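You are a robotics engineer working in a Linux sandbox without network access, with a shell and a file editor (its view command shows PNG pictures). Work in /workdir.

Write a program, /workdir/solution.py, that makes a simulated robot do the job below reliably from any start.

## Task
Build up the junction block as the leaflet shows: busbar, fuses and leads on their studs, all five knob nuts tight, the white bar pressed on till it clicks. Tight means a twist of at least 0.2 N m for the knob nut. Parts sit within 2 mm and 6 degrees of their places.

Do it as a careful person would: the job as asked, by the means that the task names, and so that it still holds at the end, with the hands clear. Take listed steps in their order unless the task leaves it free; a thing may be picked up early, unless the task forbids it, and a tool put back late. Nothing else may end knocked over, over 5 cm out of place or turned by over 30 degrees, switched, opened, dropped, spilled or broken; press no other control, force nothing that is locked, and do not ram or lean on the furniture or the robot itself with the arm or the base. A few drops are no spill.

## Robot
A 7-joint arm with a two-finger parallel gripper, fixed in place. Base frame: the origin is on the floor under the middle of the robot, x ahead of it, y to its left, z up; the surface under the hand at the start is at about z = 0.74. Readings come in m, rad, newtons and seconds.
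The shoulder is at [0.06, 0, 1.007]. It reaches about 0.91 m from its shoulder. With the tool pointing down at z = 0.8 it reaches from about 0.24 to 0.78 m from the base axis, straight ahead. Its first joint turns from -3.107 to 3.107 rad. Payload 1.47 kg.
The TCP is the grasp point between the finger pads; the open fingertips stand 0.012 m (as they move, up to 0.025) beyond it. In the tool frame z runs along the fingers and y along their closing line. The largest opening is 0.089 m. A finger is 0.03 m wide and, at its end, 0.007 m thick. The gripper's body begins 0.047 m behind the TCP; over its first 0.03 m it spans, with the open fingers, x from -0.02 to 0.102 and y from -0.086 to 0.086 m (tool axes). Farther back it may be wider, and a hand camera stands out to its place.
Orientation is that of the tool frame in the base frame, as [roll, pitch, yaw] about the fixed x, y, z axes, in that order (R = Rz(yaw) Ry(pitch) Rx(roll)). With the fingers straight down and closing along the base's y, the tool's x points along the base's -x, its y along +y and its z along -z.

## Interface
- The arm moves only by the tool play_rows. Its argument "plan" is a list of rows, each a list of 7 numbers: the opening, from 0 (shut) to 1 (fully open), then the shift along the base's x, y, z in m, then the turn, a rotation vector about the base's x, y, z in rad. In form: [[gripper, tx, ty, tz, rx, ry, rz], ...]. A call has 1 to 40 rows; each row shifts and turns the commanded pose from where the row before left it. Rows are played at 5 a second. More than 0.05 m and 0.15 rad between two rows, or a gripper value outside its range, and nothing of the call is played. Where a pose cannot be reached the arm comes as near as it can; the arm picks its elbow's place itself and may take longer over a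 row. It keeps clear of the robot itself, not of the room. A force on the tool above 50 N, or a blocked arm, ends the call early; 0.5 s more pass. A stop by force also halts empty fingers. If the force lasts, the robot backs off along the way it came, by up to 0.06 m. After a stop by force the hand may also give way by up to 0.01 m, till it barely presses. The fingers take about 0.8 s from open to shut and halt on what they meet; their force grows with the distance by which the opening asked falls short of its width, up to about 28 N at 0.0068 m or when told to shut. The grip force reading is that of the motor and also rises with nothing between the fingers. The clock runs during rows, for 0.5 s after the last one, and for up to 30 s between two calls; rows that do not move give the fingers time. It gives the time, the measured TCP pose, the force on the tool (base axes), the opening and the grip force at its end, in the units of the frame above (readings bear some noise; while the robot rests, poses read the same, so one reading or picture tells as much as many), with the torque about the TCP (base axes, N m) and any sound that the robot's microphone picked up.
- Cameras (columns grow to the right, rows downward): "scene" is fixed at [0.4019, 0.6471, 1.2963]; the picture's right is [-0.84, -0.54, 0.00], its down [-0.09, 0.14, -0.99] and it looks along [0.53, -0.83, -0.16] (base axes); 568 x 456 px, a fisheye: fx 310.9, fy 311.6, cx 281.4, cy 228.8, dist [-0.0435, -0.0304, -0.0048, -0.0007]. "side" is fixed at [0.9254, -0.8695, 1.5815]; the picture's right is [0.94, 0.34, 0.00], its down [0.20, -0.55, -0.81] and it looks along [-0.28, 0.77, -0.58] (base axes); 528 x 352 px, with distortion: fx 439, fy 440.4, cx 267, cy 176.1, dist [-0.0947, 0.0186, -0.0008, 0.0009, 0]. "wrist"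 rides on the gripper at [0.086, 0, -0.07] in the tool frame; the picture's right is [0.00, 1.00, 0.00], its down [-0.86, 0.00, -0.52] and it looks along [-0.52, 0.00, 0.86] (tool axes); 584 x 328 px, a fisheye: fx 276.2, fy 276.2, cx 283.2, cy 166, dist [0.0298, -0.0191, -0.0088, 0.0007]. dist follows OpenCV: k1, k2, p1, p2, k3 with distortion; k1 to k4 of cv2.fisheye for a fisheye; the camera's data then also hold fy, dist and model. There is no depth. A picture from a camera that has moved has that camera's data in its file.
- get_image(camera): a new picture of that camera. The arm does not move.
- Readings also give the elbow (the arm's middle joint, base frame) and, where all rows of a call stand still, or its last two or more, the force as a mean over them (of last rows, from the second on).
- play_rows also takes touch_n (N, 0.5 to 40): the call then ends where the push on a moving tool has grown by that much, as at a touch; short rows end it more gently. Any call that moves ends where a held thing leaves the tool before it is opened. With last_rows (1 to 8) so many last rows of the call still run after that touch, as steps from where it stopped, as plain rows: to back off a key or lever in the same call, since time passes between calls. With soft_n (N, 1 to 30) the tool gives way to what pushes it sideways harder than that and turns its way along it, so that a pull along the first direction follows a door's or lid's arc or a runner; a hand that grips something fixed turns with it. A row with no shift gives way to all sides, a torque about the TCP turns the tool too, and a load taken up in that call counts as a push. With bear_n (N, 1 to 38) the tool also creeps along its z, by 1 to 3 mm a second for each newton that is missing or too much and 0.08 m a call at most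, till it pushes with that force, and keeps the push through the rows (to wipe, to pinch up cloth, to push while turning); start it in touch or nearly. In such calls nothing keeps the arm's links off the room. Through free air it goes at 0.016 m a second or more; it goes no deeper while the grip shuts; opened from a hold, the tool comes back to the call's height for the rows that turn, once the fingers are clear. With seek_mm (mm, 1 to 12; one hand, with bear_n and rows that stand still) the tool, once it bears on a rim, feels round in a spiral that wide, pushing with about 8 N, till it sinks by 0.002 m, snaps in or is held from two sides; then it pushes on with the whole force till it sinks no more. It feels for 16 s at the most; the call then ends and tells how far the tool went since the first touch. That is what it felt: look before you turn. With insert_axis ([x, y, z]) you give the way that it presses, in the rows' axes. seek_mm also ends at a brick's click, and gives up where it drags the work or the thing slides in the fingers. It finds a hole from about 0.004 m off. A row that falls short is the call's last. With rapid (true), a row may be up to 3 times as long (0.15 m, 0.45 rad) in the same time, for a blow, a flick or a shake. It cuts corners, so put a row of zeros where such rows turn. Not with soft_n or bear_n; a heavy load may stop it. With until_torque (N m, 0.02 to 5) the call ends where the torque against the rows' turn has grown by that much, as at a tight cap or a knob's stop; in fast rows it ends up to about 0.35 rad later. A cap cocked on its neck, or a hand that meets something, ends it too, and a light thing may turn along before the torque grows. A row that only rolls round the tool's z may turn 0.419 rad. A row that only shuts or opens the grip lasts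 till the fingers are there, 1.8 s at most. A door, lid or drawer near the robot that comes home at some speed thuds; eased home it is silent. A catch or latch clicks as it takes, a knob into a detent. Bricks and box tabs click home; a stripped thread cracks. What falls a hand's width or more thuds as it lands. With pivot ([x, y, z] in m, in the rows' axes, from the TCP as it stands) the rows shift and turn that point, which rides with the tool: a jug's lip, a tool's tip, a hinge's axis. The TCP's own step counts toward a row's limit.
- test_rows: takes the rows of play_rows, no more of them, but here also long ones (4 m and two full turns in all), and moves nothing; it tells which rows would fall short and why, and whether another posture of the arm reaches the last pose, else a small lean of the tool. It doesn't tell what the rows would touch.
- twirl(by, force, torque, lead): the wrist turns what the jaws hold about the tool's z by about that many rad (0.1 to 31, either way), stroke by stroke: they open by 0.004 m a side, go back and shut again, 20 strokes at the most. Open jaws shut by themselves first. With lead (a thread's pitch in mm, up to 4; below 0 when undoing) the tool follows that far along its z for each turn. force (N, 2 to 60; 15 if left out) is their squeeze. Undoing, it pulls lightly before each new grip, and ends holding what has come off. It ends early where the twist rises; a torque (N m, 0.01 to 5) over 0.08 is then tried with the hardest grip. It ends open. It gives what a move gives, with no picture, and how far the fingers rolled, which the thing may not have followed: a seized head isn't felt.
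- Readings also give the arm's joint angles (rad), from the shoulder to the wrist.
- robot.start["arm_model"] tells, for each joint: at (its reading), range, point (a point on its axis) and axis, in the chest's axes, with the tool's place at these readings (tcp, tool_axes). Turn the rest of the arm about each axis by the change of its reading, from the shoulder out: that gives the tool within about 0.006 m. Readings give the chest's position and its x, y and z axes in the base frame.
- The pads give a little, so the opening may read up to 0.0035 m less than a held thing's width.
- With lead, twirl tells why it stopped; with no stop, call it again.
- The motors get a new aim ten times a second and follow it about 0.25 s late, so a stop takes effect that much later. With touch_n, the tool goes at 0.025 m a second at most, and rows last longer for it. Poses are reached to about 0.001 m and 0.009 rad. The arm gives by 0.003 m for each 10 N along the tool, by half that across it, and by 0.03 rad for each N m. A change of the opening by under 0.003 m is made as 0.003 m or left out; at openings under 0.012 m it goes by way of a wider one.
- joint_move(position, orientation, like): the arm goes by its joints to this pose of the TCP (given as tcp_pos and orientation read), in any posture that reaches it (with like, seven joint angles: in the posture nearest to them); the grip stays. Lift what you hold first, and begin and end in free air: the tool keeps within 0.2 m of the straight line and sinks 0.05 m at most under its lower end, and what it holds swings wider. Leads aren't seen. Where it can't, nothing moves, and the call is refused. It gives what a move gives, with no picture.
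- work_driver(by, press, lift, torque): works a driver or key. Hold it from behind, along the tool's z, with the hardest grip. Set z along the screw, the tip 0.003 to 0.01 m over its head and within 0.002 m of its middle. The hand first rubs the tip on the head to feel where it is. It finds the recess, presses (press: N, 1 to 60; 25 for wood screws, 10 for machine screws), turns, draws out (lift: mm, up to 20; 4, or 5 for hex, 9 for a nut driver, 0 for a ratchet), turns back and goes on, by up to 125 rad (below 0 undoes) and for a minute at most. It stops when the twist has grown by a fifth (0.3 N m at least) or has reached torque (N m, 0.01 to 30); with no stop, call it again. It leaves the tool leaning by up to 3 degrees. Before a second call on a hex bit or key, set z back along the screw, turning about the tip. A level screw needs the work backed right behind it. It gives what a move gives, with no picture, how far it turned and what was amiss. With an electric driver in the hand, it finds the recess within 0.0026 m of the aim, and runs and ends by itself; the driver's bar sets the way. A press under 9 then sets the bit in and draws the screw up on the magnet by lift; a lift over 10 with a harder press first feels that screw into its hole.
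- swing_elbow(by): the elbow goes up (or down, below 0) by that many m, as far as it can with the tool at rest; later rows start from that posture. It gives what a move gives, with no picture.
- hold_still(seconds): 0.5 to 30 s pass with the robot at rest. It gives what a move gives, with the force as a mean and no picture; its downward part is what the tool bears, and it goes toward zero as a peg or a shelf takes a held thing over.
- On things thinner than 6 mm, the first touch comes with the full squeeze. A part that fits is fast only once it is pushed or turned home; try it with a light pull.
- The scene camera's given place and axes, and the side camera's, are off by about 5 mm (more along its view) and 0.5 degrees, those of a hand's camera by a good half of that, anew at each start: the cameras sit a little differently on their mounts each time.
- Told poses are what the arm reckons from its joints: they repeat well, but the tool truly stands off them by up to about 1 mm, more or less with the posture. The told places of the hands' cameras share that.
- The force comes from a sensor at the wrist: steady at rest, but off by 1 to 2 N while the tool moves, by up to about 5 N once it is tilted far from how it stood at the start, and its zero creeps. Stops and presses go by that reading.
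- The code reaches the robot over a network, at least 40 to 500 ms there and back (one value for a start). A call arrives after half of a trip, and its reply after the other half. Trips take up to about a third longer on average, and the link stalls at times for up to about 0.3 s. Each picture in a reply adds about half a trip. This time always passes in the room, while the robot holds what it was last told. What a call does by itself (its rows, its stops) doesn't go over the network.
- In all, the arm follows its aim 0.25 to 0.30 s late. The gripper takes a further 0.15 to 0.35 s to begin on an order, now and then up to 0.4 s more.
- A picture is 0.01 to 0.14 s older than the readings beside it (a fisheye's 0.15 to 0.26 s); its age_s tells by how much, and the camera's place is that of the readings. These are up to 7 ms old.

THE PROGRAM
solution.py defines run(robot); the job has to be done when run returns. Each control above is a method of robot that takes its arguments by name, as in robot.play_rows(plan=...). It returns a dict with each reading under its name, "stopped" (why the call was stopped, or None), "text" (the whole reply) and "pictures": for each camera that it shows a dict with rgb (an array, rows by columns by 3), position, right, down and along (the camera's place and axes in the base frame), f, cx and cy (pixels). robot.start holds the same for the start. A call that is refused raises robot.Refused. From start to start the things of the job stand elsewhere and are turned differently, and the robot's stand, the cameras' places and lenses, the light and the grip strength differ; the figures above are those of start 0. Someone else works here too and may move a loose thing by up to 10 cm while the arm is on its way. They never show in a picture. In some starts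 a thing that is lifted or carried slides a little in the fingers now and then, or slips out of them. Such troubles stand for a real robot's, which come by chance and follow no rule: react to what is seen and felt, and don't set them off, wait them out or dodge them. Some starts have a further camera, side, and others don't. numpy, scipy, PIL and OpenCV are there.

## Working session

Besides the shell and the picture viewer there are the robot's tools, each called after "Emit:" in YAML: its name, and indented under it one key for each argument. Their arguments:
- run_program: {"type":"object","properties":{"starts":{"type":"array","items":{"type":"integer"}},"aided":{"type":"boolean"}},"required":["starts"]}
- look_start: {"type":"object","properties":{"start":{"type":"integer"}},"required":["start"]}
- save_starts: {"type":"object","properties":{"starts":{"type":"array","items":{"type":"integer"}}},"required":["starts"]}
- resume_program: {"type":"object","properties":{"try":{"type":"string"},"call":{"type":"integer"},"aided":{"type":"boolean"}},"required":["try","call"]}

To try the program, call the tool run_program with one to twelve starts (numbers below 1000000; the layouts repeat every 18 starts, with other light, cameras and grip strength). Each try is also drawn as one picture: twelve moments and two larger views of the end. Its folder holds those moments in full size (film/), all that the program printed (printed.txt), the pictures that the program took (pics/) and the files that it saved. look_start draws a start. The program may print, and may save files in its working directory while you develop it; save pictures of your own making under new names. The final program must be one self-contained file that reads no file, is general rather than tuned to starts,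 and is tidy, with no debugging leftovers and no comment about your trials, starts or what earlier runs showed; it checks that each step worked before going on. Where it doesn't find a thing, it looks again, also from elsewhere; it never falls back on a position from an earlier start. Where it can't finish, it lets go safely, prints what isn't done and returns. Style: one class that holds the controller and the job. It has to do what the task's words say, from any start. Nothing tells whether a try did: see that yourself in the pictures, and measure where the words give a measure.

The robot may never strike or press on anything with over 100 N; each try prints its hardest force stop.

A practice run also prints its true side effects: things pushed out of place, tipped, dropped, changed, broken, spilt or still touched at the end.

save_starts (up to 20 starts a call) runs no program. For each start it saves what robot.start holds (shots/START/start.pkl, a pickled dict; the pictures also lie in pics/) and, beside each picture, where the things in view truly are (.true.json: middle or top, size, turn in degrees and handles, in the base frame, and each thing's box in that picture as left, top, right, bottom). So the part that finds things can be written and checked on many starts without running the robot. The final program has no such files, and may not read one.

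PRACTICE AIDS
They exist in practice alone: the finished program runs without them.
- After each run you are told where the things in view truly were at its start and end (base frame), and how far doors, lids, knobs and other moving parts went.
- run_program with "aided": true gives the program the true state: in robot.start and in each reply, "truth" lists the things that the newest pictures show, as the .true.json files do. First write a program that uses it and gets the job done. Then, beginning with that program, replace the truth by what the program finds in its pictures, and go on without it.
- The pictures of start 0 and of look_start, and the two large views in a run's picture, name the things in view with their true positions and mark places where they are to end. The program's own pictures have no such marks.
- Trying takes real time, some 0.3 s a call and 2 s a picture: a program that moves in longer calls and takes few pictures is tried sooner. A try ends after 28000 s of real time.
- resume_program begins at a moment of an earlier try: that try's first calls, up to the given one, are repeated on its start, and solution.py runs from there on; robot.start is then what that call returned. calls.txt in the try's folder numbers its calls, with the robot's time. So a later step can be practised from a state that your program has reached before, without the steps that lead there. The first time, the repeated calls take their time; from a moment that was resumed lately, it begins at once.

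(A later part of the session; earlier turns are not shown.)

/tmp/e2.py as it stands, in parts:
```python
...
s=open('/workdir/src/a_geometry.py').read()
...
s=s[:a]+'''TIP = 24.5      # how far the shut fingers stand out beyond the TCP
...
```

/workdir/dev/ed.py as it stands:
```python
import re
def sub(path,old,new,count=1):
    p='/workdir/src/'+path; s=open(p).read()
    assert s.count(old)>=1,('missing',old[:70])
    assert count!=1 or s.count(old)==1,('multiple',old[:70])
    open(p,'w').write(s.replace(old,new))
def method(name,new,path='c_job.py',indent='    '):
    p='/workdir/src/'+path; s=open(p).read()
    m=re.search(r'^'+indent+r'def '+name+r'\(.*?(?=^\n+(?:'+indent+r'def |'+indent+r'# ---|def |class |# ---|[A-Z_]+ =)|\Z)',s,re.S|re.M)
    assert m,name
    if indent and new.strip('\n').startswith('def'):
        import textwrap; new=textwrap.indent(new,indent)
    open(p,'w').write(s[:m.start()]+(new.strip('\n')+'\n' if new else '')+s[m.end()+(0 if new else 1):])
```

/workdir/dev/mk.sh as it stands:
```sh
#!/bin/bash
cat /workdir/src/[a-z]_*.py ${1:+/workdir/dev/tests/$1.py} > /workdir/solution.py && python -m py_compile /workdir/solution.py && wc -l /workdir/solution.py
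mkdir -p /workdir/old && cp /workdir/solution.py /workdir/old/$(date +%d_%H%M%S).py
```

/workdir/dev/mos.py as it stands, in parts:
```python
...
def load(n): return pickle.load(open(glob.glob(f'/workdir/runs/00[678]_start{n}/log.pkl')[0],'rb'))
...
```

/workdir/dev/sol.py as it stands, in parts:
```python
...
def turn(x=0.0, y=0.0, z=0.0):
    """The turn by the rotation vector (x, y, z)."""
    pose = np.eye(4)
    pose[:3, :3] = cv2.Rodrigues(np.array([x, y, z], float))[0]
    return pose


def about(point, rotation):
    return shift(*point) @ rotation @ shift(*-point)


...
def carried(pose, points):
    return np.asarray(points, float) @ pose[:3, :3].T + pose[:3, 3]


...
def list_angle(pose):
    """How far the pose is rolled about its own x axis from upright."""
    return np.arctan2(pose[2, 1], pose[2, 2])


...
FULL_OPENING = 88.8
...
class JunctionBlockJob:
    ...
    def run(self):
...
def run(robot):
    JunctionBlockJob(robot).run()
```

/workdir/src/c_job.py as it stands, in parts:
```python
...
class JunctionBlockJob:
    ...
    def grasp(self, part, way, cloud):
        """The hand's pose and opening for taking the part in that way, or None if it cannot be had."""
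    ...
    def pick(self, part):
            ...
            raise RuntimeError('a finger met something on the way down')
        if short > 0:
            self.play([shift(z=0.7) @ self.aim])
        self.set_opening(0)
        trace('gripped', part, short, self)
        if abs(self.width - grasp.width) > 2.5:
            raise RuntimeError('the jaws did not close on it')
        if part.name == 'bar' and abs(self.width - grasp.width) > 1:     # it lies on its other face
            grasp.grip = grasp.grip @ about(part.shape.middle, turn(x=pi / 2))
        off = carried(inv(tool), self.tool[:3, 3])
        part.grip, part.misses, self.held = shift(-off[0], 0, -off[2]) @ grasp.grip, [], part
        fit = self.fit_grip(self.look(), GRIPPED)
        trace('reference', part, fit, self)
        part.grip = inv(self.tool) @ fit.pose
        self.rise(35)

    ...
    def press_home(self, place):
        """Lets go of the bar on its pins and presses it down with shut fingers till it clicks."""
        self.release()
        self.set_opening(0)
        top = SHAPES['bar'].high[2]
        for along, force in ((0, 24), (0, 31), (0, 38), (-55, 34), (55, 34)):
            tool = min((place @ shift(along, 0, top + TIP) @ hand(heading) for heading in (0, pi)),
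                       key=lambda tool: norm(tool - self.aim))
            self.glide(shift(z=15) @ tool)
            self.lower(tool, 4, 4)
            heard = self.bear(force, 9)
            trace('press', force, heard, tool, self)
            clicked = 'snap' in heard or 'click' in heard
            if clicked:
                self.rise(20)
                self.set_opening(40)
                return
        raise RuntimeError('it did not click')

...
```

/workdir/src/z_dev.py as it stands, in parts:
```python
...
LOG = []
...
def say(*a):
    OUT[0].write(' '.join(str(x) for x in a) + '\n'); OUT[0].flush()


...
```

```bash
cd /workdir/dev && cat > e7.py <<'E'
from ed import *
sub('c_job.py',"grasp.grip = grasp.grip @ about(part.shape.middle, turn(x=pi / 2))","grasp.grip = grasp.grip @ about(part.shape.middle, turn(x=pi / 2 - 2 * list_angle(part.pose)))")
sub('c_job.py',"((0, 24), (0, 31), (0, 38), (-55, 34), (55, 34))","((0, 31), (0, 38), (-55, 34), (55, 34))")
E
python e7.py; cat > t35.py <<'E'
from lib import *
n=0;picks=0
for p in sorted(glob.glob('/workdir/runs/0[1-3]*_start*')):
    try: R=pickle.load(open(p+'/log.pkl','rb')); L=R['log']
    except Exception: continue
    n+=1; g=None; seq=0
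    for i,(name,k,r) in enumerate(L):
        if name=='play_rows' and k['plan'][0][0]==0 and r['grip_width']>.01 and not any(any(row[1:]) for row in k['plan']) and 'bear_n' not in k and r['tcp_pos'][2]<.8: g=r; seq+=1
        if name=='play_rows' and r['stopped'] and 'left the tool' in r['stopped'] and g:
            d=1000*(np.array(r['tcp_pos'])-g['tcp_pos'])
            print(p[-11:],'#',i+1,'pick',seq,'w %.0f'%(g['grip_width']*1e3),'dt %.1f'%(r['t']-g['t']),'dxy %.0f dz %.0f'%(norm(d[:2]),d[2]),r['stopped'][8:18],len(k['plan']))
E
python t35.py; grep -h "identify bar" ../runs/0[23]*/trace.txt | grep -v "tilt 0$" | cut -c1-200; for d in ../runs/02[89]* ../runs/03[01]*; do echo $d $(grep -c "press" $d/trace.txt) $(grep "inspect" $d/trace.txt | tail -1 | cut -c1-200 | grep -o "w=.*"); done
```

```text
011_start16 # 594 pick 18 w 27 dt 6.7 dxy 191 dz 78 in row 17: 30
/011_start4 # 447 pick 13 w 17 dt 10.0 dxy 54 dz 29 in row 27: 27
/011_start6 # 55 pick 1 w 20 dt 4.4 dxy 67 dz 56 in row 8:  27
/011_start6 # 222 pick 6 w 13 dt 1.7 dxy 1 dz 35 in row 5:  5
/011_start6 # 451 pick 12 w 27 dt 3.9 dxy 32 dz 89 in row 5:  24
/011_start8 # 495 pick 14 w 17 dt 6.4 dxy 177 dz 51 in row 14: 27
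/011_start8 # 607 pick 17 w 16 dt 1.6 dxy 1 dz 35 in row 5:  5
019_start47 # 78 pick 2 w 19 dt 4.1 dxy 155 dz 85 in row 8:  13
019_start47 # 203 pick 8 w 13 dt 1.3 dxy 0 dz 35 in row 4:  5
024_start40 # 347 pick 11 w 27 dt 5.0 dxy 25 dz 65 in row 5:  36
/028_start6 # 16 pick 1 w 16 dt 4.7 dxy 3 dz 85 in row 5:  30
/029_start6 # 52 pick 3 w 16 dt 1.4 dxy 0 dz 35 in row 5:  5
032_start50 # 53 pick 1 w 20 dt 1.6 dxy 0 dz 35 in row 5:  5
032_start52 # 181 pick 7 w 13 dt 1.8 dxy 1 dz 36 in row 5:  5
032_start62 # 57 pick 1 w 16 dt 0.0 dxy 0 dz 0 in row 2:  2
032_start62 # 448 pick 14 w 27 dt 5.7 dxy 130 dz 65 in row 10: 31
034_start79 # 486 pick 13 w 17 dt 4.6 dxy 3 dz 49 in row 5:  17
034_start79 # 529 pick 15 w 27 dt 6.0 dxy 10 dz 49 in row 11: 29
034_start84 # 166 pick 6 w 13 dt 1.9 dxy 0 dz 35 in row 5:  5
#7 t=412 identify bar at [639.6 312.6 748.1] yaw -150 tilt 90.0 list 90 sup 0.66 right 0.96 news 0.93 [(89, 2.63), (0, 2.21)] TRUE [ 0.4  0.4 -0.1] tilt 90
#26 t=444 identify bar at [628.6 323.3 747.1] yaw 138 tilt 0.0 list 0 sup 0.71 right 0.96 news 0.92 [(0, 2.67), (90, 2.36)] TRUE [ 11.4 -10.3   0.9] tilt 90
#6 t=449 identify bar at [649.  252.8 748.1] yaw -172 tilt 90.0 list 90 sup 0.71 right 0.95 news 0.92 [(90, 2.68), (0, 2.29)] TRUE [-0.   0.2 -0.1] tilt 90
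#45 t=106 identify bar none [] 
#647 t=1253 identify bar at [656.9 -90.9 748.2] yaw 156 tilt 90.0 list 90 sup 0.52 right 0.93 news 0.87 [(90, 2.44), (0, 2.24)] TRUE [ 0.1  0.9 -0.2] tilt 90
../runs/028_start6 0
../runs/029_start6 0
../runs/030_start6 0
../runs/031_start6 1 w=16.0 TRUE [-0.2 -0.6 1.5] tilt 0
```

```bash
cd /workdir && cat > dev/tests/inject.py <<'E'


class Dropper:
    """Practice only: lets carried parts fall at random."""
    def __init__(s, robot, J, chance):
        s.robot, s.J, s.chance, s.Refused = robot, J, chance, robot.Refused
        s.rng = np.random.default_rng(zlib.crc32(robot.start['pictures']['wrist']['rgb'].tobytes()))
        s.part = None; s.left = None

    def __getattr__(s, name):
        return getattr(s.robot, name)

    def play_rows(s, plan, **k):
        J = s.J
        if J.held is not s.part:
            s.part = J.held
            s.left = s.rng.uniform(20, 280) if J.held and s.rng.random() < s.chance else None
        if s.left is not None and not k and plan[0][0] == 0:
            way = np.cumsum([1000 * norm(row[1:4]) for row in plan])
            if way[-1] > s.left:
                n = int(np.argmax(way > s.left)); s.left = None
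                rows = [list(r) for r in plan[:n + 2]]
                for r in rows[max(n - 1, 0):]: r[0] = (J.width + 12) / FULL_OPENING
                rows += [[rows[-1][0]] + [0.0] * 6] * 3
                s.robot.play_rows(plan=rows[:40])
                r = dict(s.robot.play_rows(plan=[[0.0] * 7] * 3))
                r['stopped'] = 'the held thing left the tool (practice)'
                say(f'#{len(LOG)} t={r["t"]:.0f} DROP', J.held.name, 'over', carried(inv(J.block.pose), 1000 * np.array(r['tcp_pos'])).round(), r['grip_width'])
                return r
            s.left -= way[-1]
        return s.robot.play_rows(plan=plan, **k)


def script(J):
    J.robot = Dropper(J.robot, J, 0.3)
    J.run()
E
dev/mk.sh inject
```

```text
1619 /workdir/solution.py
```

Emit:
run_program:
  starts: [90,91,92,93,94,95,96,97,98,99]
  aided: true

```text
start 90: the program ran to its end; ended at 3510 s after 1857 calls; force stops 1, the hardest at 57 N; side effects: none; picture: runs/035_start90/film.png
truly, at the start (base frame, m): copper busbar middle [0.788, 0.08, 0.759], turned -38.0 degrees; yellow strip fuse middle [0.711, -0.123, 0.747], turned -3.0 degrees; blue strip fuse middle [0.608, -0.059, 0.747], turned -90.0 degrees; red battery lead middle [0.604, 0.411, 0.746], turned -133.0 degrees; yellow battery lead middle [0.508, 0.087, 0.746], turned 47.0 degrees; blue battery lead middle [0.371, 0.291, 0.746], turned 33.0 degrees; knob nut middle [0.539, 0.136, 0.754], turned 129.0 degrees; knob nut middle [0.808, -0.169, 0.754], turned 135.0 degrees; knob nut middle [0.802, 0.203, 0.754], turned 24.0 degrees; knob nut middle [0.643, 0.011, 0.754], turned -21.0 degrees; knob nut middle [0.669, 0.129, 0.754], turned 2.0 degrees; white clamp bar middle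 [0.464, 0.458, 0.747], turned -61.0 degrees; green strip fuse middle [0.693, -0.056, 0.747], turned -45.0 degrees; nut board middle [0.771, 0.059, 0.749], turned -38.0 degrees
truly, at the end (base frame, m): copper busbar middle [0.634, 0.28, 0.781], turned -45.0 degrees; yellow strip fuse middle [0.576, 0.301, 0.787], turned 135.0 degrees; blue strip fuse middle [0.654, 0.223, 0.787], turned -45.0 degrees; red battery lead middle [0.571, 0.217, 0.789], turned -45.0 degrees; yellow battery lead middle [0.514, 0.239, 0.791], turned -45.0 degrees; blue battery lead middle [0.592, 0.161, 0.791], turned -45.0 degrees; knob nut middle [0.558, 0.283, 0.801], turned 85.0 degrees; knob nut middle [0.672, 0.241, 0.798], turned 155.0 degrees; knob nut middle [0.592, 0.267, 0.783], turned -49.0 degrees; knob nut middle [0.594, 0.319, 0.798], turned -178.0 degrees; knob nut middle [0.633, 0.28, 0.8], turned 26.0 degrees; white clamp bar middle [0.464, 0.458, 0.747], turned -61.0 degrees
busbar: a move ended early (the held thing left the tool (practice))
blue lead: a move ended early (the held thing left the tool (practice))
yellow lead: a move ended early (the held thing left the tool (practice))
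yellow lead: a move ended early (the held thing left the tool (practice))
yellow lead: a move ended early (the held thing left the tool (practice))
yellow lead: it could not be gripped where it lay
yellow lead: a move ended early (the held thing left the tool (practice))
nut: a move ended early (stopped in row 8: the force on the tool passed its limit at 57 N (the readings are from after the stop); the commanded pose is now the measured one)
nut: a move ended early (the held thing left the tool (practice))
nut: a move ended early (the held thing left the tool (practice))
nut: a move ended early (the held thing left the tool (practice))
nut: a move ended early (the held thing left the tool (practice))
nut: a move ended early (the held thing left the tool (practice))
nut: a move ended early (the held thing left the tool (practice))
nut: a move ended early (the held thing left the tool (practice))
nut: a move ended early (the held thing left the tool (practice))
nut: it was not found
nut: it was not found
nut: it was not found
nut: it was not found
nut: it was not found
nut: it was not found
nut: it was not found
nut: it was not found
nut: it was not found
nut: it was not found
nut: it was not found
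nut: it was not found
nut: it was not found
nut: it was not found
nut: it was not found
nut: it was not found
Stopped: nut: it was not found. Not done: nut, bar

start 91: the program ran to its end; ended at 2056 s after 1469 calls; force stops 0; side effects: none; picture: runs/035_start91/film.png
truly, at the start (base frame, m): copper busbar middle [0.345, -0.449, 0.759], turned -133.0 degrees; yellow strip fuse middle [0.378, -0.115, 0.747], turned 156.0 degrees; blue strip fuse middle [0.144, -0.429, 0.747], turned -85.0 degrees; red battery lead middle [0.839, -0.022, 0.746], turned -102.0 degrees; yellow battery lead middle [0.579, -0.04, 0.746], turned -152.0 degrees; blue battery lead middle [0.65, 0.091, 0.746], turned 69.0 degrees; knob nut middle [0.468, -0.445, 0.754], turned -177.0 degrees; knob nut middle [0.349, -0.268, 0.754], turned -134.0 degrees; knob nut middle [0.195, -0.27, 0.754], turned 169.0 degrees; knob nut middle [0.615, -0.331, 0.754], turned 172.0 degrees; knob nut middle [0.301, -0.19, 0.754], turned -67.0 degrees; white clamp bar middle [0.717, -0.195, 0.747], turned 71.0 degrees; green strip fuse middle [0.226, -0.339, 0.747], turned -135.0 degrees; nut board middle [0.326, -0.431, 0.749], turned -133.0 degrees
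truly, at the end (base frame, m): copper busbar middle [0.563, -0.279, 0.781], turned -135.0 degrees; yellow strip fuse middle [0.584, -0.222, 0.787], turned 46.0 degrees; blue strip fuse middle [0.506, -0.3, 0.787], turned 45.0 degrees; red battery lead middle [0.5, -0.217, 0.789], turned -136.0 degrees; yellow battery lead middle [0.521, -0.16, 0.791], turned -135.0 degrees; blue battery lead middle [0.444, -0.238, 0.791], turned -136.0 degrees; knob nut middle [0.601, -0.241, 0.798], turned -30.0 degrees; knob nut middle [0.472, -0.214, 0.775], turned -128.0 degrees; knob nut middle [0.565, -0.205, 0.801], turned -130.0 degrees; knob nut middle [0.562, -0.279, 0.8], turned -129.0 degrees; knob nut middle [0.524, -0.318, 0.798], turned 55.0 degrees; white clamp bar middle [0.717, -0.195, 0.747], turned 71.0 degrees; green strip fuse middle [0.226, -0.339, 0.747], turned -135.0 degrees; nut board middle [0.326, -0.431, 0.749], turned -133.0 degrees
red lead: a move ended early (the held thing left the tool (practice))
red lead: a move ended early (the held thing left the tool (practice))
red lead: a move ended early (the held thing left the tool (practice))
red lead: a move ended early (the held thing left the tool (practice))
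nut: a move ended early (the held thing left the tool (practice))
nut: a move ended early (the held thing left the tool (practice))
nut: it was not found
nut: a move ended early (the held thing left the tool (practice))
nut: a move ended early (the held thing left the tool (practice))
nut: it was not found
nut: it was not found
nut: it was not found
nut: it was not found
nut: it was not found
nut: it was not found
nut: it was not found
nut: it was not found
nut: it was not found
nut: it was not found
nut: it was not found
nut: it was not found
nut: it was not found
nut: it was not found
nut: it was not found
nut: it was not found
Stopped: nut: it was not found. Not done: nut, bar

start 92: the program ran to its end; ended at 1341 s after 677 calls; force stops 0; side effects: none; picture: runs/035_start92/film.png
truly, at the start (base frame, m): copper busbar middle [0.405, -0.523, 0.759], turned -141.0 degrees; yellow strip fuse middle [0.192, -0.591, 0.747], turned -2.0 degrees; blue strip fuse middle [0.49, -0.06, 0.747], turned -33.0 degrees; red battery lead middle [0.841, 0.111, 0.746], turned -16.0 degrees; yellow battery lead middle [0.705, -0.037, 0.746], turned -178.0 degrees; blue battery lead middle [0.647, -0.319, 0.746], turned -48.0 degrees; knob nut middle [0.48, -0.376, 0.754], turned 12.0 degrees; knob nut middle [0.298, -0.289, 0.754], turned 38.0 degrees; knob nut middle [0.198, -0.377, 0.754], turned 106.0 degrees; knob nut middle [0.324, -0.138, 0.754], turned 140.0 degrees; knob nut middle [0.428, -0.413, 0.762], turned -85.0 degrees; white clamp bar middle [0.861, -0.165, 0.747], turned 164.0 degrees
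truly, at the end (base frame, m): copper busbar middle [0.563, -0.279, 0.781], turned -135.0 degrees; yellow strip fuse middle [0.583, -0.223, 0.787], turned 45.0 degrees; blue strip fuse middle [0.506, -0.3, 0.787], turned -135.0 degrees; red battery lead middle [0.5, -0.217, 0.789], turned -135.0 degrees; yellow battery lead middle [0.521, -0.161, 0.791], turned -135.0 degrees; blue battery lead middle [0.444, -0.238, 0.791], turned -135.0 degrees; knob nut middle [0.601, -0.241, 0.798], turned -131.0 degrees; knob nut middle [0.524, -0.318, 0.798], turned -175.0 degrees; knob nut middle [0.488, -0.282, 0.801], turned -76.0 degrees; knob nut middle [0.565, -0.205, 0.801], turned -93.0 degrees; knob nut middle [0.562, -0.279, 0.8], turned 72.0 degrees; white clamp bar middle [0.467, -0.184, 0.806], turned -135.0 degrees; green strip fuse middle [0.226, -0.339, 0.747], turned -135.0 degrees; nut board middle [0.389, -0.502, 0.749], turned -141.0 degrees; leaflet middle [0.734, -0.445, 0.873], turned -131.0 degrees
yellow fuse: a move ended early (the held thing left the tool (practice))
blue lead: a move ended early (the held thing left the tool (practice))
nut: a move ended early (the held thing left the tool (practice))
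nut: a move ended early (the held thing left the tool (practice))
The junction block is built up.

start 93: the program ran to its end; ended at 1344 s after 769 calls; force stops 0; side effects: none; picture: runs/035_start93/film.png
truly, at the start (base frame, m): copper busbar middle [0.345, -0.664, 0.759], turned -162.0 degrees; yellow strip fuse middle [0.322, -0.462, 0.747], turned 144.0 degrees; blue strip fuse middle [0.377, -0.402, 0.747], turned -166.0 degrees; red battery lead middle [0.566, -0.173, 0.746], turned -89.0 degrees; yellow battery lead middle [0.704, -0.25, 0.746], turned -47.0 degrees; blue battery lead middle [0.716, -0.074, 0.746], turned -55.0 degrees; knob nut middle [0.428, -0.261, 0.754], turned -175.0 degrees; knob nut middle [0.4, -0.344, 0.754], turned -133.0 degrees; knob nut middle [0.13, -0.577, 0.754], turned 25.0 degrees; knob nut middle [0.408, -0.482, 0.754], turned 106.0 degrees; knob nut middle [0.658, -0.5, 0.754], turned 56.0 degrees; white clamp bar middle [0.778, -0.351, 0.747], turned -127.0 degrees
truly, at the end (base frame, m): copper busbar middle [0.598, -0.456, 0.781], turned -135.0 degrees; yellow strip fuse middle [0.618, -0.399, 0.787], turned 45.0 degrees; blue strip fuse middle [0.54, -0.478, 0.787], turned -135.0 degrees; red battery lead middle [0.536, -0.394, 0.789], turned -135.0 degrees; yellow battery lead middle [0.555, -0.337, 0.791], turned -135.0 degrees; blue battery lead middle [0.478, -0.415, 0.791], turned -135.0 degrees; knob nut middle [0.559, -0.495, 0.798], turned -44.0 degrees; knob nut middle [0.637, -0.417, 0.798], turned 158.0 degrees; knob nut middle [0.523, -0.459, 0.801], turned -162.0 degrees; knob nut middle [0.601, -0.382, 0.801], turned -85.0 degrees; knob nut middle [0.598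, -0.456, 0.8], turned -119.0 degrees; white clamp bar middle [0.502, -0.361, 0.806], turned -135.0 degrees; green strip fuse middle [0.262, -0.516, 0.747], turned -135.0 degrees; nut board middle [0.337, -0.639, 0.749], turned -162.0 degrees; leaflet middle [0.812, -0.563, 0.873], turned -129.0 degrees
busbar: it is no longer where it was
blue fuse: a move ended early (stopped in row 4: the held thing left the tool; the commanded pose is now the measured one)
nut: a move ended early (the held thing left the tool (practice))
nut: a move ended early (the held thing left the tool (practice))
bar: a move ended early (the held thing left the tool (practice))
bar: a move ended early (the held thing left the tool (practice))
The junction block is built up.

start 94: the program ran to its end; ended at 1133 s after 416 calls; force stops 0; side effects: none; picture: runs/035_start94/film.png
truly, at the start (base frame, m): copper busbar middle [0.367, -0.551, 0.759], turned -135.0 degrees; yellow strip fuse middle [0.236, -0.355, 0.747], turned 112.0 degrees; blue strip fuse middle [0.319, -0.28, 0.747], turned 53.0 degrees; red battery lead middle [0.608, -0.158, 0.746], turned -129.0 degrees; yellow battery lead middle [0.718, -0.119, 0.746], turned 66.0 degrees; blue battery lead middle [0.765, 0.022, 0.746], turned -111.0 degrees; knob nut middle [0.65, -0.467, 0.754], turned -134.0 degrees; knob nut middle [0.547, -0.503, 0.754], turned -158.0 degrees; knob nut middle [0.274, -0.67, 0.754], turned -169.0 degrees; knob nut middle [0.318, -0.372, 0.754], turned -141.0 degrees; knob nut middle [0.48, -0.519, 0.754], turned -79.0 degrees; white clamp bar middle [0.815, -0.258, 0.747], turned -130.0 degrees; green strip fuse middle [0.262, -0.445, 0.747], turned -135.0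 degrees
truly, at the end (base frame, m): copper busbar middle [0.598, -0.385, 0.781], turned -135.0 degrees; yellow strip fuse middle [0.618, -0.329, 0.787], turned 45.0 degrees; blue strip fuse middle [0.54, -0.406, 0.787], turned 45.0 degrees; red battery lead middle [0.59, -0.241, 0.754], turned -134.0 degrees; yellow battery lead middle [0.556, -0.266, 0.791], turned -135.0 degrees; blue battery lead middle [0.478, -0.343, 0.791], turned -135.0 degrees; knob nut middle [0.65, -0.467, 0.754], turned -134.0 degrees; knob nut middle [0.547, -0.503, 0.754], turned -158.0 degrees; knob nut middle [0.274, -0.67, 0.754], turned -169.0 degrees; knob nut middle [0.318, -0.372, 0.754], turned -141.0 degrees; knob nut middle [0.48, -0.519, 0.754], turned -79.0 degrees; white clamp bar middle [0.7, -0.026, 0.747], turned 163.0 degrees; leaflet middle [0.73, -0.561, 0.873], turned -141.0 degrees; nut board middle [0.348, -0.532, 0.749], turned -135.0 degrees; green strip fuse middle [0.262, -0.445, 0.747], turned -135.0 degrees
yellow fuse: a move ended early (the held thing left the tool (practice))
red lead: a move ended early (the held thing left the tool (practice))
red lead: it could not be gripped where it lay
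red lead: it could not be gripped where it lay
red lead: it could not be gripped where it lay
red lead: it could not be gripped where it lay
red lead: it could not be gripped where it lay
red lead: it could not be gripped where it lay
red lead: it could not be gripped where it lay
red lead: it could not be gripped where it lay
red lead: it could not be gripped where it lay
red lead: it could not be gripped where it lay
red lead: it could not be gripped where it lay
red lead: it could not be gripped where it lay
red lead: it could not be gripped where it lay
red lead: it could not be gripped where it lay
red lead: it could not be gripped where it lay
Stopped: red lead: it could not be gripped where it lay. Not done: red lead, nut, nut, nut, nut, nut, bar

start 95: the program ran to its end; ended at 1450 s after 723 calls; force stops 0; side effects: none; picture: runs/035_start95/film.png
truly, at the start (base frame, m): copper busbar middle [0.723, -0.162, 0.759], turned -71.0 degrees; yellow strip fuse middle [0.591, -0.25, 0.747], turned 176.0 degrees; blue strip fuse middle [0.487, -0.041, 0.747], turned -145.0 degrees; red battery lead middle [0.664, 0.405, 0.746], turned -97.0 degrees; yellow battery lead middle [0.525, 0.272, 0.746], turned 127.0 degrees; blue battery lead middle [0.559, 0.594, 0.746], turned 71.0 degrees; knob nut middle [0.712, 0.002, 0.754], turned 75.0 degrees; knob nut middle [0.587, -0.182, 0.753], turned 110.0 degrees; knob nut middle [0.717, -0.03, 0.754], turned 173.0 degrees; knob nut middle [0.489, 0.175, 0.754], turned -5.0 degrees; knob nut middle [0.595, -0.321, 0.754], turned 12.0 degrees; white clamp bar middle [0.728, 0.545, 0.747], turned 52.0 degrees; green strip fuse middle [0.55, -0.13, 0.747], turned -90.0 degrees
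truly, at the end (base frame, m): copper busbar middle [0.746, 0.15, 0.781], turned -90.0 degrees; yellow strip fuse middle [0.721, 0.205, 0.787], turned 89.0 degrees; blue strip fuse middle [0.72, 0.095, 0.787], turned -90.0 degrees; red battery lead middle [0.658, 0.15, 0.789], turned -90.0 degrees; yellow battery lead middle [0.631, 0.205, 0.791], turned -90.0 degrees; blue battery lead middle [0.631, 0.094, 0.791], turned -89.0 degrees; knob nut middle [0.695, 0.205, 0.801], turned -59.0 degrees; knob nut middle [0.745, 0.095, 0.798], turned 123.0 degrees; knob nut middle [0.745, 0.205, 0.798], turned 32.0 degrees; knob nut middle [0.745, 0.15, 0.8], turned 58.0 degrees; knob nut middle [0.695, 0.095, 0.801], turned 119.0 degrees; white clamp bar middle [0.61, 0.15, 0.806], turned 90.0 degrees; green strip fuse middle [0.55, -0.13, 0.747], turned -90.0 degrees; leaflet middle [0.953, 0.155, 0.873], turned -101.0 degrees; nut board middle [0.698, -0.171, 0.749], turned -71.0 degrees
yellow fuse: a move ended early (the held thing left the tool (practice))
yellow fuse: a move ended early (the held thing left the tool (practice))
yellow fuse: a move ended early (the held thing left the tool (practice))
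nut: a move ended early (the held thing left the tool (practice))
nut: a move ended early (stopped in row 5: the held thing left the tool; the commanded pose is now the measured one)
The junction block is built up.

start 96: the program ran to its end; ended at 2452 s after 1290 calls; force stops 1, the hardest at 50 N; side effects: none; picture: runs/035_start96/film.png
truly, at the start (base frame, m): copper busbar middle [0.546, -0.252, 0.759], turned -96.0 degrees; yellow strip fuse middle [0.354, -0.177, 0.747], turned 79.0 degrees; blue strip fuse middle [0.461, -0.51, 0.747], turned 42.0 degrees; red battery lead middle [0.498, 0.44, 0.746], turned 98.0 degrees; yellow battery lead middle [0.406, 0.155, 0.746], turned 154.0 degrees; blue battery lead middle [0.463, 0.335, 0.746], turned 84.0 degrees; knob nut middle [0.629, -0.16, 0.754], turned -132.0 degrees; knob nut middle [0.653, -0.064, 0.754], turned 130.0 degrees; knob nut middle [0.306, -0.362, 0.754], turned -172.0 degrees; knob nut middle [0.653, -0.26, 0.754], turned 81.0 degrees; knob nut middle [0.368, -0.088, 0.754], turned -73.0 degrees; white clamp bar middle [0.654, 0.169, 0.747], turned 85.0 degrees
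truly, at the end (base frame, m): copper busbar middle [0.595, -0.001, 0.781], turned -90.0 degrees; yellow strip fuse middle [0.57, 0.055, 0.787], turned 90.0 degrees; blue strip fuse middle [0.571, -0.055, 0.787], turned 90.0 degrees; red battery lead middle [0.507, 0.0, 0.789], turned -90.0 degrees; yellow battery lead middle [0.482, 0.055, 0.791], turned -90.0 degrees; blue battery lead middle [0.482, -0.055, 0.791], turned -90.0 degrees; knob nut middle [0.595, 0.0, 0.8], turned -72.0 degrees; knob nut middle [0.595, 0.055, 0.798], turned 51.0 degrees; knob nut middle [0.545, 0.055, 0.801], turned -41.0 degrees; knob nut middle [0.595, -0.055, 0.798], turned 147.0 degrees; knob nut middle [0.545, -0.055, 0.801], turned 136.0 degrees; white clamp bar middle [0.46, 0.0, 0.806], turned -90.0 degrees; leaflet middle [0.804, -0.018, 0.873], turned -85.0 degrees; nut board middle [0.519, -0.249, 0.749], turned -96.0 degrees; green strip fuse middle [0.4, -0.28, 0.747], turned -90.0 degrees
busbar: a move ended early (the held thing left the tool (practice))
busbar: a move ended early (the held thing left the tool (practice))
blue fuse: a move ended early (stopped in row 7: the held thing left the tool; the commanded pose is now the measured one)
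blue lead: a move ended early (the held thing left the tool (practice))
red lead: a move ended early (stopped in row 5: the held thing left the tool; the commanded pose is now the measured one)
nut: a move ended early (the held thing left the tool (practice))
nut: a move ended early (the held thing left the tool (practice))
nut: a move ended early (the held thing left the tool (practice))
nut: a move ended early (stopped in row 6: the held thing left the tool; the commanded pose is now the measured one)
nut: a move ended early (the held thing left the tool (practice))
bar: a move ended early (the held thing left the tool (practice))
bar: a move ended early (the held thing left the tool (practice))
bar: it did not click
bar: it did not click
bar: it did not click
bar: it did not click
bar: it did not click
bar: it did not click
bar: it did not click
bar: it did not click
bar: it did not click
bar: it did not click
bar: it did not click
bar: it did not click
bar: it did not click
Stopped: bar: it did not click. Not done: bar

start 97: the program ran to its end; ended at 2046 s after 1393 calls; force stops 0; side effects: none; picture: runs/035_start97/film.png
truly, at the start (base frame, m): copper busbar middle [0.367, -0.48, 0.759], turned -135.0 degrees; yellow strip fuse middle [0.253, -0.621, 0.747], turned -51.0 degrees; blue strip fuse middle [0.528, -0.463, 0.747], turned 6.0 degrees; red battery lead middle [0.852, 0.013, 0.746], turned -155.0 degrees; yellow battery lead middle [0.463, -0.068, 0.746], turned 123.0 degrees; blue battery lead middle [0.796, -0.24, 0.746], turned -60.0 degrees; knob nut middle [0.175, -0.421, 0.754], turned -44.0 degrees; knob nut middle [0.284, -0.304, 0.754], turned 166.0 degrees; knob nut middle [0.235, -0.571, 0.754],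 turned -98.0 degrees; knob nut middle [0.371, -0.248, 0.754], turned -73.0 degrees; knob nut middle [0.431, -0.351, 0.754], turned 15.0 degrees; white clamp bar middle [0.654, -0.094, 0.747], turned 148.0 degrees; green strip fuse middle [0.262, -0.375, 0.747], turned -135.0 degrees; nut board middle [0.348, -0.461, 0.749], turned -135.0 degrees
truly, at the end (base frame, m): copper busbar middle [0.598, -0.314, 0.781], turned -135.0 degrees; yellow strip fuse middle [0.618, -0.258, 0.787], turned -135.0 degrees; blue strip fuse middle [0.541, -0.336, 0.787], turned 45.0 degrees; red battery lead middle [0.535, -0.252, 0.789], turned -135.0 degrees; yellow battery lead middle [0.556, -0.195, 0.791], turned -135.0 degrees; blue battery lead middle [0.478, -0.273, 0.791], turned -135.0 degrees; knob nut middle [0.559, -0.354, 0.798], turned 95.0 degrees; knob nut middle [0.598, -0.315, 0.8], turned 27.0 degrees; knob nut middle [0.601, -0.24, 0.801], turned 167.0 degrees; knob nut middle [0.637, -0.276, 0.798], turned -14.0 degrees; knob nut middle [0.562, -0.318, 0.782], turned 149.0 degrees; white clamp bar middle [0.654, -0.094, 0.747], turned 148.0 degrees; green strip fuse middle [0.262, -0.375, 0.747], turned -135.0 degrees; nut board middle [0.348, -0.461, 0.749], turned -135.0 degrees
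busbar: a move ended early (the held thing left the tool (practice))
blue fuse: a move ended early (the held thing left the tool (practice))
blue lead: a move ended early (the held thing left the tool (practice))
red lead: a move ended early (the held thing left the tool (practice))
nut: a move ended early (the held thing left the tool (practice))
nut: it was not found
nut: a move ended early (the held thing left the tool (practice))
nut: it was not found
nut: it was not found
nut: it was not found
nut: it was not found
nut: it was not found
nut: it was not found
nut: it was not found
nut: it was not found
nut: it was not found
nut: it was not found
nut: it was not found
nut: it was not found
nut: it was not found
nut: it was not found
nut: it was not found
nut: it was not found
Stopped: nut: it was not found. Not done: nut, bar

start 98: the program ran to its end; ended at 303 s after 201 calls; force stops 0; side effects: none; picture: runs/035_start98/film.png
truly, at the start (base frame, m): copper busbar middle [0.405, -0.444, 0.759], turned -141.0 degrees; yellow strip fuse middle [0.261, -0.586, 0.747], turned -35.0 degrees; blue strip fuse middle [0.497, -0.522, 0.747], turned 146.0 degrees; red battery lead middle [0.78, 0.139, 0.746], turned 74.0 degrees; yellow battery lead middle [0.616, 0.027, 0.746], turned -174.0 degrees; blue battery lead middle [0.727, -0.083, 0.746], turned 65.0 degrees; knob nut middle [0.682, -0.185, 0.762], turned -106.0 degrees; knob nut middle [0.229, -0.422, 0.754], turned 165.0 degrees; knob nut middle [0.506, -0.09, 0.754], turned 93.0 degrees; knob nut middle [0.473, -0.346, 0.757], turned 12.0 degrees; knob nut middle [0.695, -0.343, 0.754], turned -119.0 degrees; white clamp bar middle [0.785, -0.219, 0.747], turned -117.0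 degrees
truly, at the end (base frame, m): copper busbar middle [0.431, -0.451, 0.75], turned -141.0 degrees; yellow strip fuse middle [0.261, -0.586, 0.747], turned -35.0 degrees; blue strip fuse middle [0.497, -0.522, 0.747], turned 146.0 degrees; red battery lead middle [0.78, 0.139, 0.746], turned 74.0 degrees; yellow battery lead middle [0.616, 0.027, 0.746], turned -174.0 degrees; blue battery lead middle [0.727, -0.083, 0.746], turned 65.0 degrees; knob nut middle [0.682, -0.185, 0.762], turned -106.0 degrees; knob nut middle [0.229, -0.422, 0.754], turned 165.0 degrees; knob nut middle [0.506, -0.09, 0.754], turned 93.0 degrees; knob nut middle [0.473, -0.346, 0.757], turned 12.0 degrees; knob nut middle [0.695, -0.343, 0.754], turned -119.0 degrees; white clamp bar middle [0.757, 0.03, 0.747], turned 139.0 degrees
busbar: it could not be gripped where it lay
busbar: it was not found
busbar: it was not found
busbar: a move ended early (out of reach)
busbar: a move ended early (out of reach)
busbar: a move ended early (out of reach)
busbar: a move ended early (out of reach)
busbar: a move ended early (out of reach)
busbar: a move ended early (out of reach)
busbar: a move ended early (out of reach)
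busbar: a move ended early (out of reach)
busbar: a move ended early (out of reach)
busbar: a move ended early (out of reach)
busbar: a move ended early (out of reach)
busbar: a move ended early (out of reach)
Stopped: busbar: a move ended early (out of reach). Not done: busbar, blue fuse, yellow fuse, blue lead, yellow lead, red lead, nut, nut, nut, nut, nut, bar

start 99: the program ran to its end; ended at 1885 s after 1043 calls; force stops 0; side effects: none; picture: runs/035_start99/film.png
truly, at the start (base frame, m): copper busbar middle [0.359, -0.475, 0.759], turned -125.0 degrees; yellow strip fuse middle [0.42, -0.126, 0.747], turned -32.0 degrees; blue strip fuse middle [0.451, -0.532, 0.747], turned 92.0 degrees; red battery lead middle [0.675, -0.059, 0.746], turned -166.0 degrees; yellow battery lead middle [0.485, -0.139, 0.746], turned -53.0 degrees; blue battery lead middle [0.771, 0.076, 0.746], turned 14.0 degrees; knob nut middle [0.23, -0.416, 0.754], turned 98.0 degrees; knob nut middle [0.511, -0.442, 0.754], turned 136.0 degrees; knob nut middle [0.149, -0.376, 0.754], turned -86.0 degrees; knob nut middle [0.386, -0.27, 0.754], turned 94.0 degrees; knob nut middle [0.562, -0.422, 0.754], turned 150.0 degrees; white clamp bar middle [0.754, -0.154, 0.747], turned -140.0 degrees
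truly, at the end (base frame, m): copper busbar middle [0.597, -0.315, 0.781], turned 45.0 degrees; yellow strip fuse middle [0.618, -0.258, 0.787], turned -135.0 degrees; blue strip fuse middle [0.541, -0.336, 0.787], turned 45.0 degrees; red battery lead middle [0.536, -0.253, 0.789], turned -135.0 degrees; yellow battery lead middle [0.557, -0.196, 0.791], turned -135.0 degrees; blue battery lead middle [0.479, -0.273, 0.791], turned -135.0 degrees; knob nut middle [0.523, -0.318, 0.801], turned 138.0 degrees; knob nut middle [0.637, -0.276, 0.798], turned -104.0 degrees; knob nut middle [0.601, -0.24, 0.801], turned 92.0 degrees; knob nut middle [0.598, -0.315, 0.8], turned -178.0 degrees; knob nut middle [0.559, -0.354, 0.798], turned 109.0 degrees; white clamp bar middle [0.502, -0.219, 0.806], turned -135.0 degrees; green strip fuse middle [0.262, -0.375, 0.747], turned -135.0 degrees; nut board middle [0.338, -0.46, 0.749], turned -125.0 degrees; leaflet middle [0.745, -0.476, 0.873], turned -128.0 degrees
busbar: a move ended early (the held thing left the tool (practice))
busbar: a move ended early (the held thing left the tool (practice))
yellow fuse: a move ended early (the held thing left the tool (practice))
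yellow fuse: a move ended early (the held thing left the tool (practice))
yellow fuse: a move ended early (the held thing left the tool (practice))
yellow fuse: a finger met something on the way down
yellow fuse: a move ended early (the held thing left the tool (practice))
yellow fuse: a move ended early (the held thing left the tool (practice))
yellow fuse: a move ended early (the held thing left the tool (practice))
yellow fuse: a move ended early (the held thing left the tool (practice))
red lead: a move ended early (the held thing left the tool (practice))
nut: a move ended early (stopped in row 14: the held thing left the tool; the commanded pose is now the measured one)
nut: a move ended early (the held thing left the tool (practice))
The junction block is built up.
```

```bash
cd /workdir && grep -v -e test_rows runs/035_start98/trace.txt | head -40 | cut -c1-230; tail -1 runs/035_start98/trace.txt
```

```text
#45 t=91 identify bar at [ 841.4 -138.1  748.1] yaw 64 tilt 90.0 list 90 sup 0.29 right 0.62 news 0.25 [(90, 1.72), (86, 1.68), (0, 1.65)] TRUE [-0.4 -0.9 -1.1] tilt 0
#51 t=97 identify bar at [ 842.1 -138.6  747.1] yaw 63 tilt 0.0 list -0 sup 0.65 right 0.95 news 0.93 [(0, 2.61), (89, 2.48)] TRUE [-1.1 -0.4 -0.1] tilt 0
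#54 t=102 hover [-0.12  0.22  0.  ] sup 0.73 right 0.98 cost 7.9 state [ -0.18 790.09 770.13   0.69   0.35  -0.43] q7 -0.929
#57 t=107 gripped short 0.0 F=[ 0.1 -0.5  2. ] Tz=0.03 w=16.1 
#58 t=107 reference [-0.0 -0.0 0.0 | [-0.  0.  0.]] 0.53  w=16.1 TRUE [-3.4  0.2 -2. ] tilt 0
#62 t=117 down short -0.6 F=[ 0.  -0.3  0.5] Tz=0.02 w=16.1 [  0.05 695.84 771.4   -0.76  -0.38  -0.4 ]
#70 t=135 identify busbar at [ 402.4 -440.1  749.6] yaw 39 tilt 0.0 list 0 sup 0.40 right 0.90 news 0.82 [(0, 2.29), (10, 2.16)] TRUE [ 2.6 -3.9  9.4] tilt 0
#73 t=148 wipe 9.8 F=[-0.4  0.1  1.1] Tz=0.01 w=0.0
#74 t=153 wiped [24.19 -1.05  9.5 ] F=[-2.6 -0.4  6.6] Tz=0.00 w=0.0
#76 PRINT busbar: it could not be gripped where it lay
#84 t=170 identify busbar at [ 429.2 -447.   741.6] yaw 39 tilt 0.0 list 0 sup 0.61 right 0.45 news 0.02 [(0, 1.85)] TRUE [ 1.8 -4.   8.4] tilt 67
#90 t=178 identify busbar at [ 429.4 -446.9  741.6] yaw 39 tilt 0.0 list 0 sup 0.45 right 0.65 news 0.41 [(0, 2.07)] TRUE [ 1.6 -4.1  8.4] tilt 67
#105 t=195 identify busbar at [ 429.2 -447.1  741.6] yaw 39 tilt 0.0 list 0 sup 0.67 right 0.44 news 0.02 [(0, 2.11)] TRUE [ 1.8 -3.9  8.4] tilt 67
#132 t=231 identify busbar at [ 429.1 -446.8  741.6] yaw 39 tilt 0.0 list -0 sup 0.46 right 0.55 news 0.24 [(0, 2.01)] TRUE [ 1.9 -4.2  8.4] tilt 67
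#132 PRINT busbar: it was not found
#176 PRINT busbar: it was not found
#178 PRINT busbar: a move ended early (out of reach)
#180 PRINT busbar: a move ended early (out of reach)
#182 PRINT busbar: a move ended early (out of reach)
#184 PRINT busbar: a move ended early (out of reach)
#186 PRINT busbar: a move ended early (out of reach)
#188 PRINT busbar: a move ended early (out of reach)
#190 PRINT busbar: a move ended early (out of reach)
#192 PRINT busbar: a move ended early (out of reach)
#194 PRINT busbar: a move ended early (out of reach)
#196 PRINT busbar: a move ended early (out of reach)
#198 PRINT busbar: a move ended early (out of reach)
#200 PRINT busbar: a move ended early (out of reach)
#200 PRINT Stopped: busbar: a move ended early (out of reach). Not done: busbar, blue fuse, yellow fuse, blue lead, yellow lead, red lead, nut, nut, nut, nut, nut, bar
cpu 92.421352137 table 740.1 mount [0.5 3.1 -3.2 | [-0.3  0.2  0.2]] block [633.8 -279.0 740.1 | [ -0.   0. -45.]]
cpu 92.421352137 table 740.1 mount [0.5 3.1 -3.2 | [-0.3  0.2  0.2]] block [633.8 -279.0 740.1 | [ -0.   0. -45.]]
```

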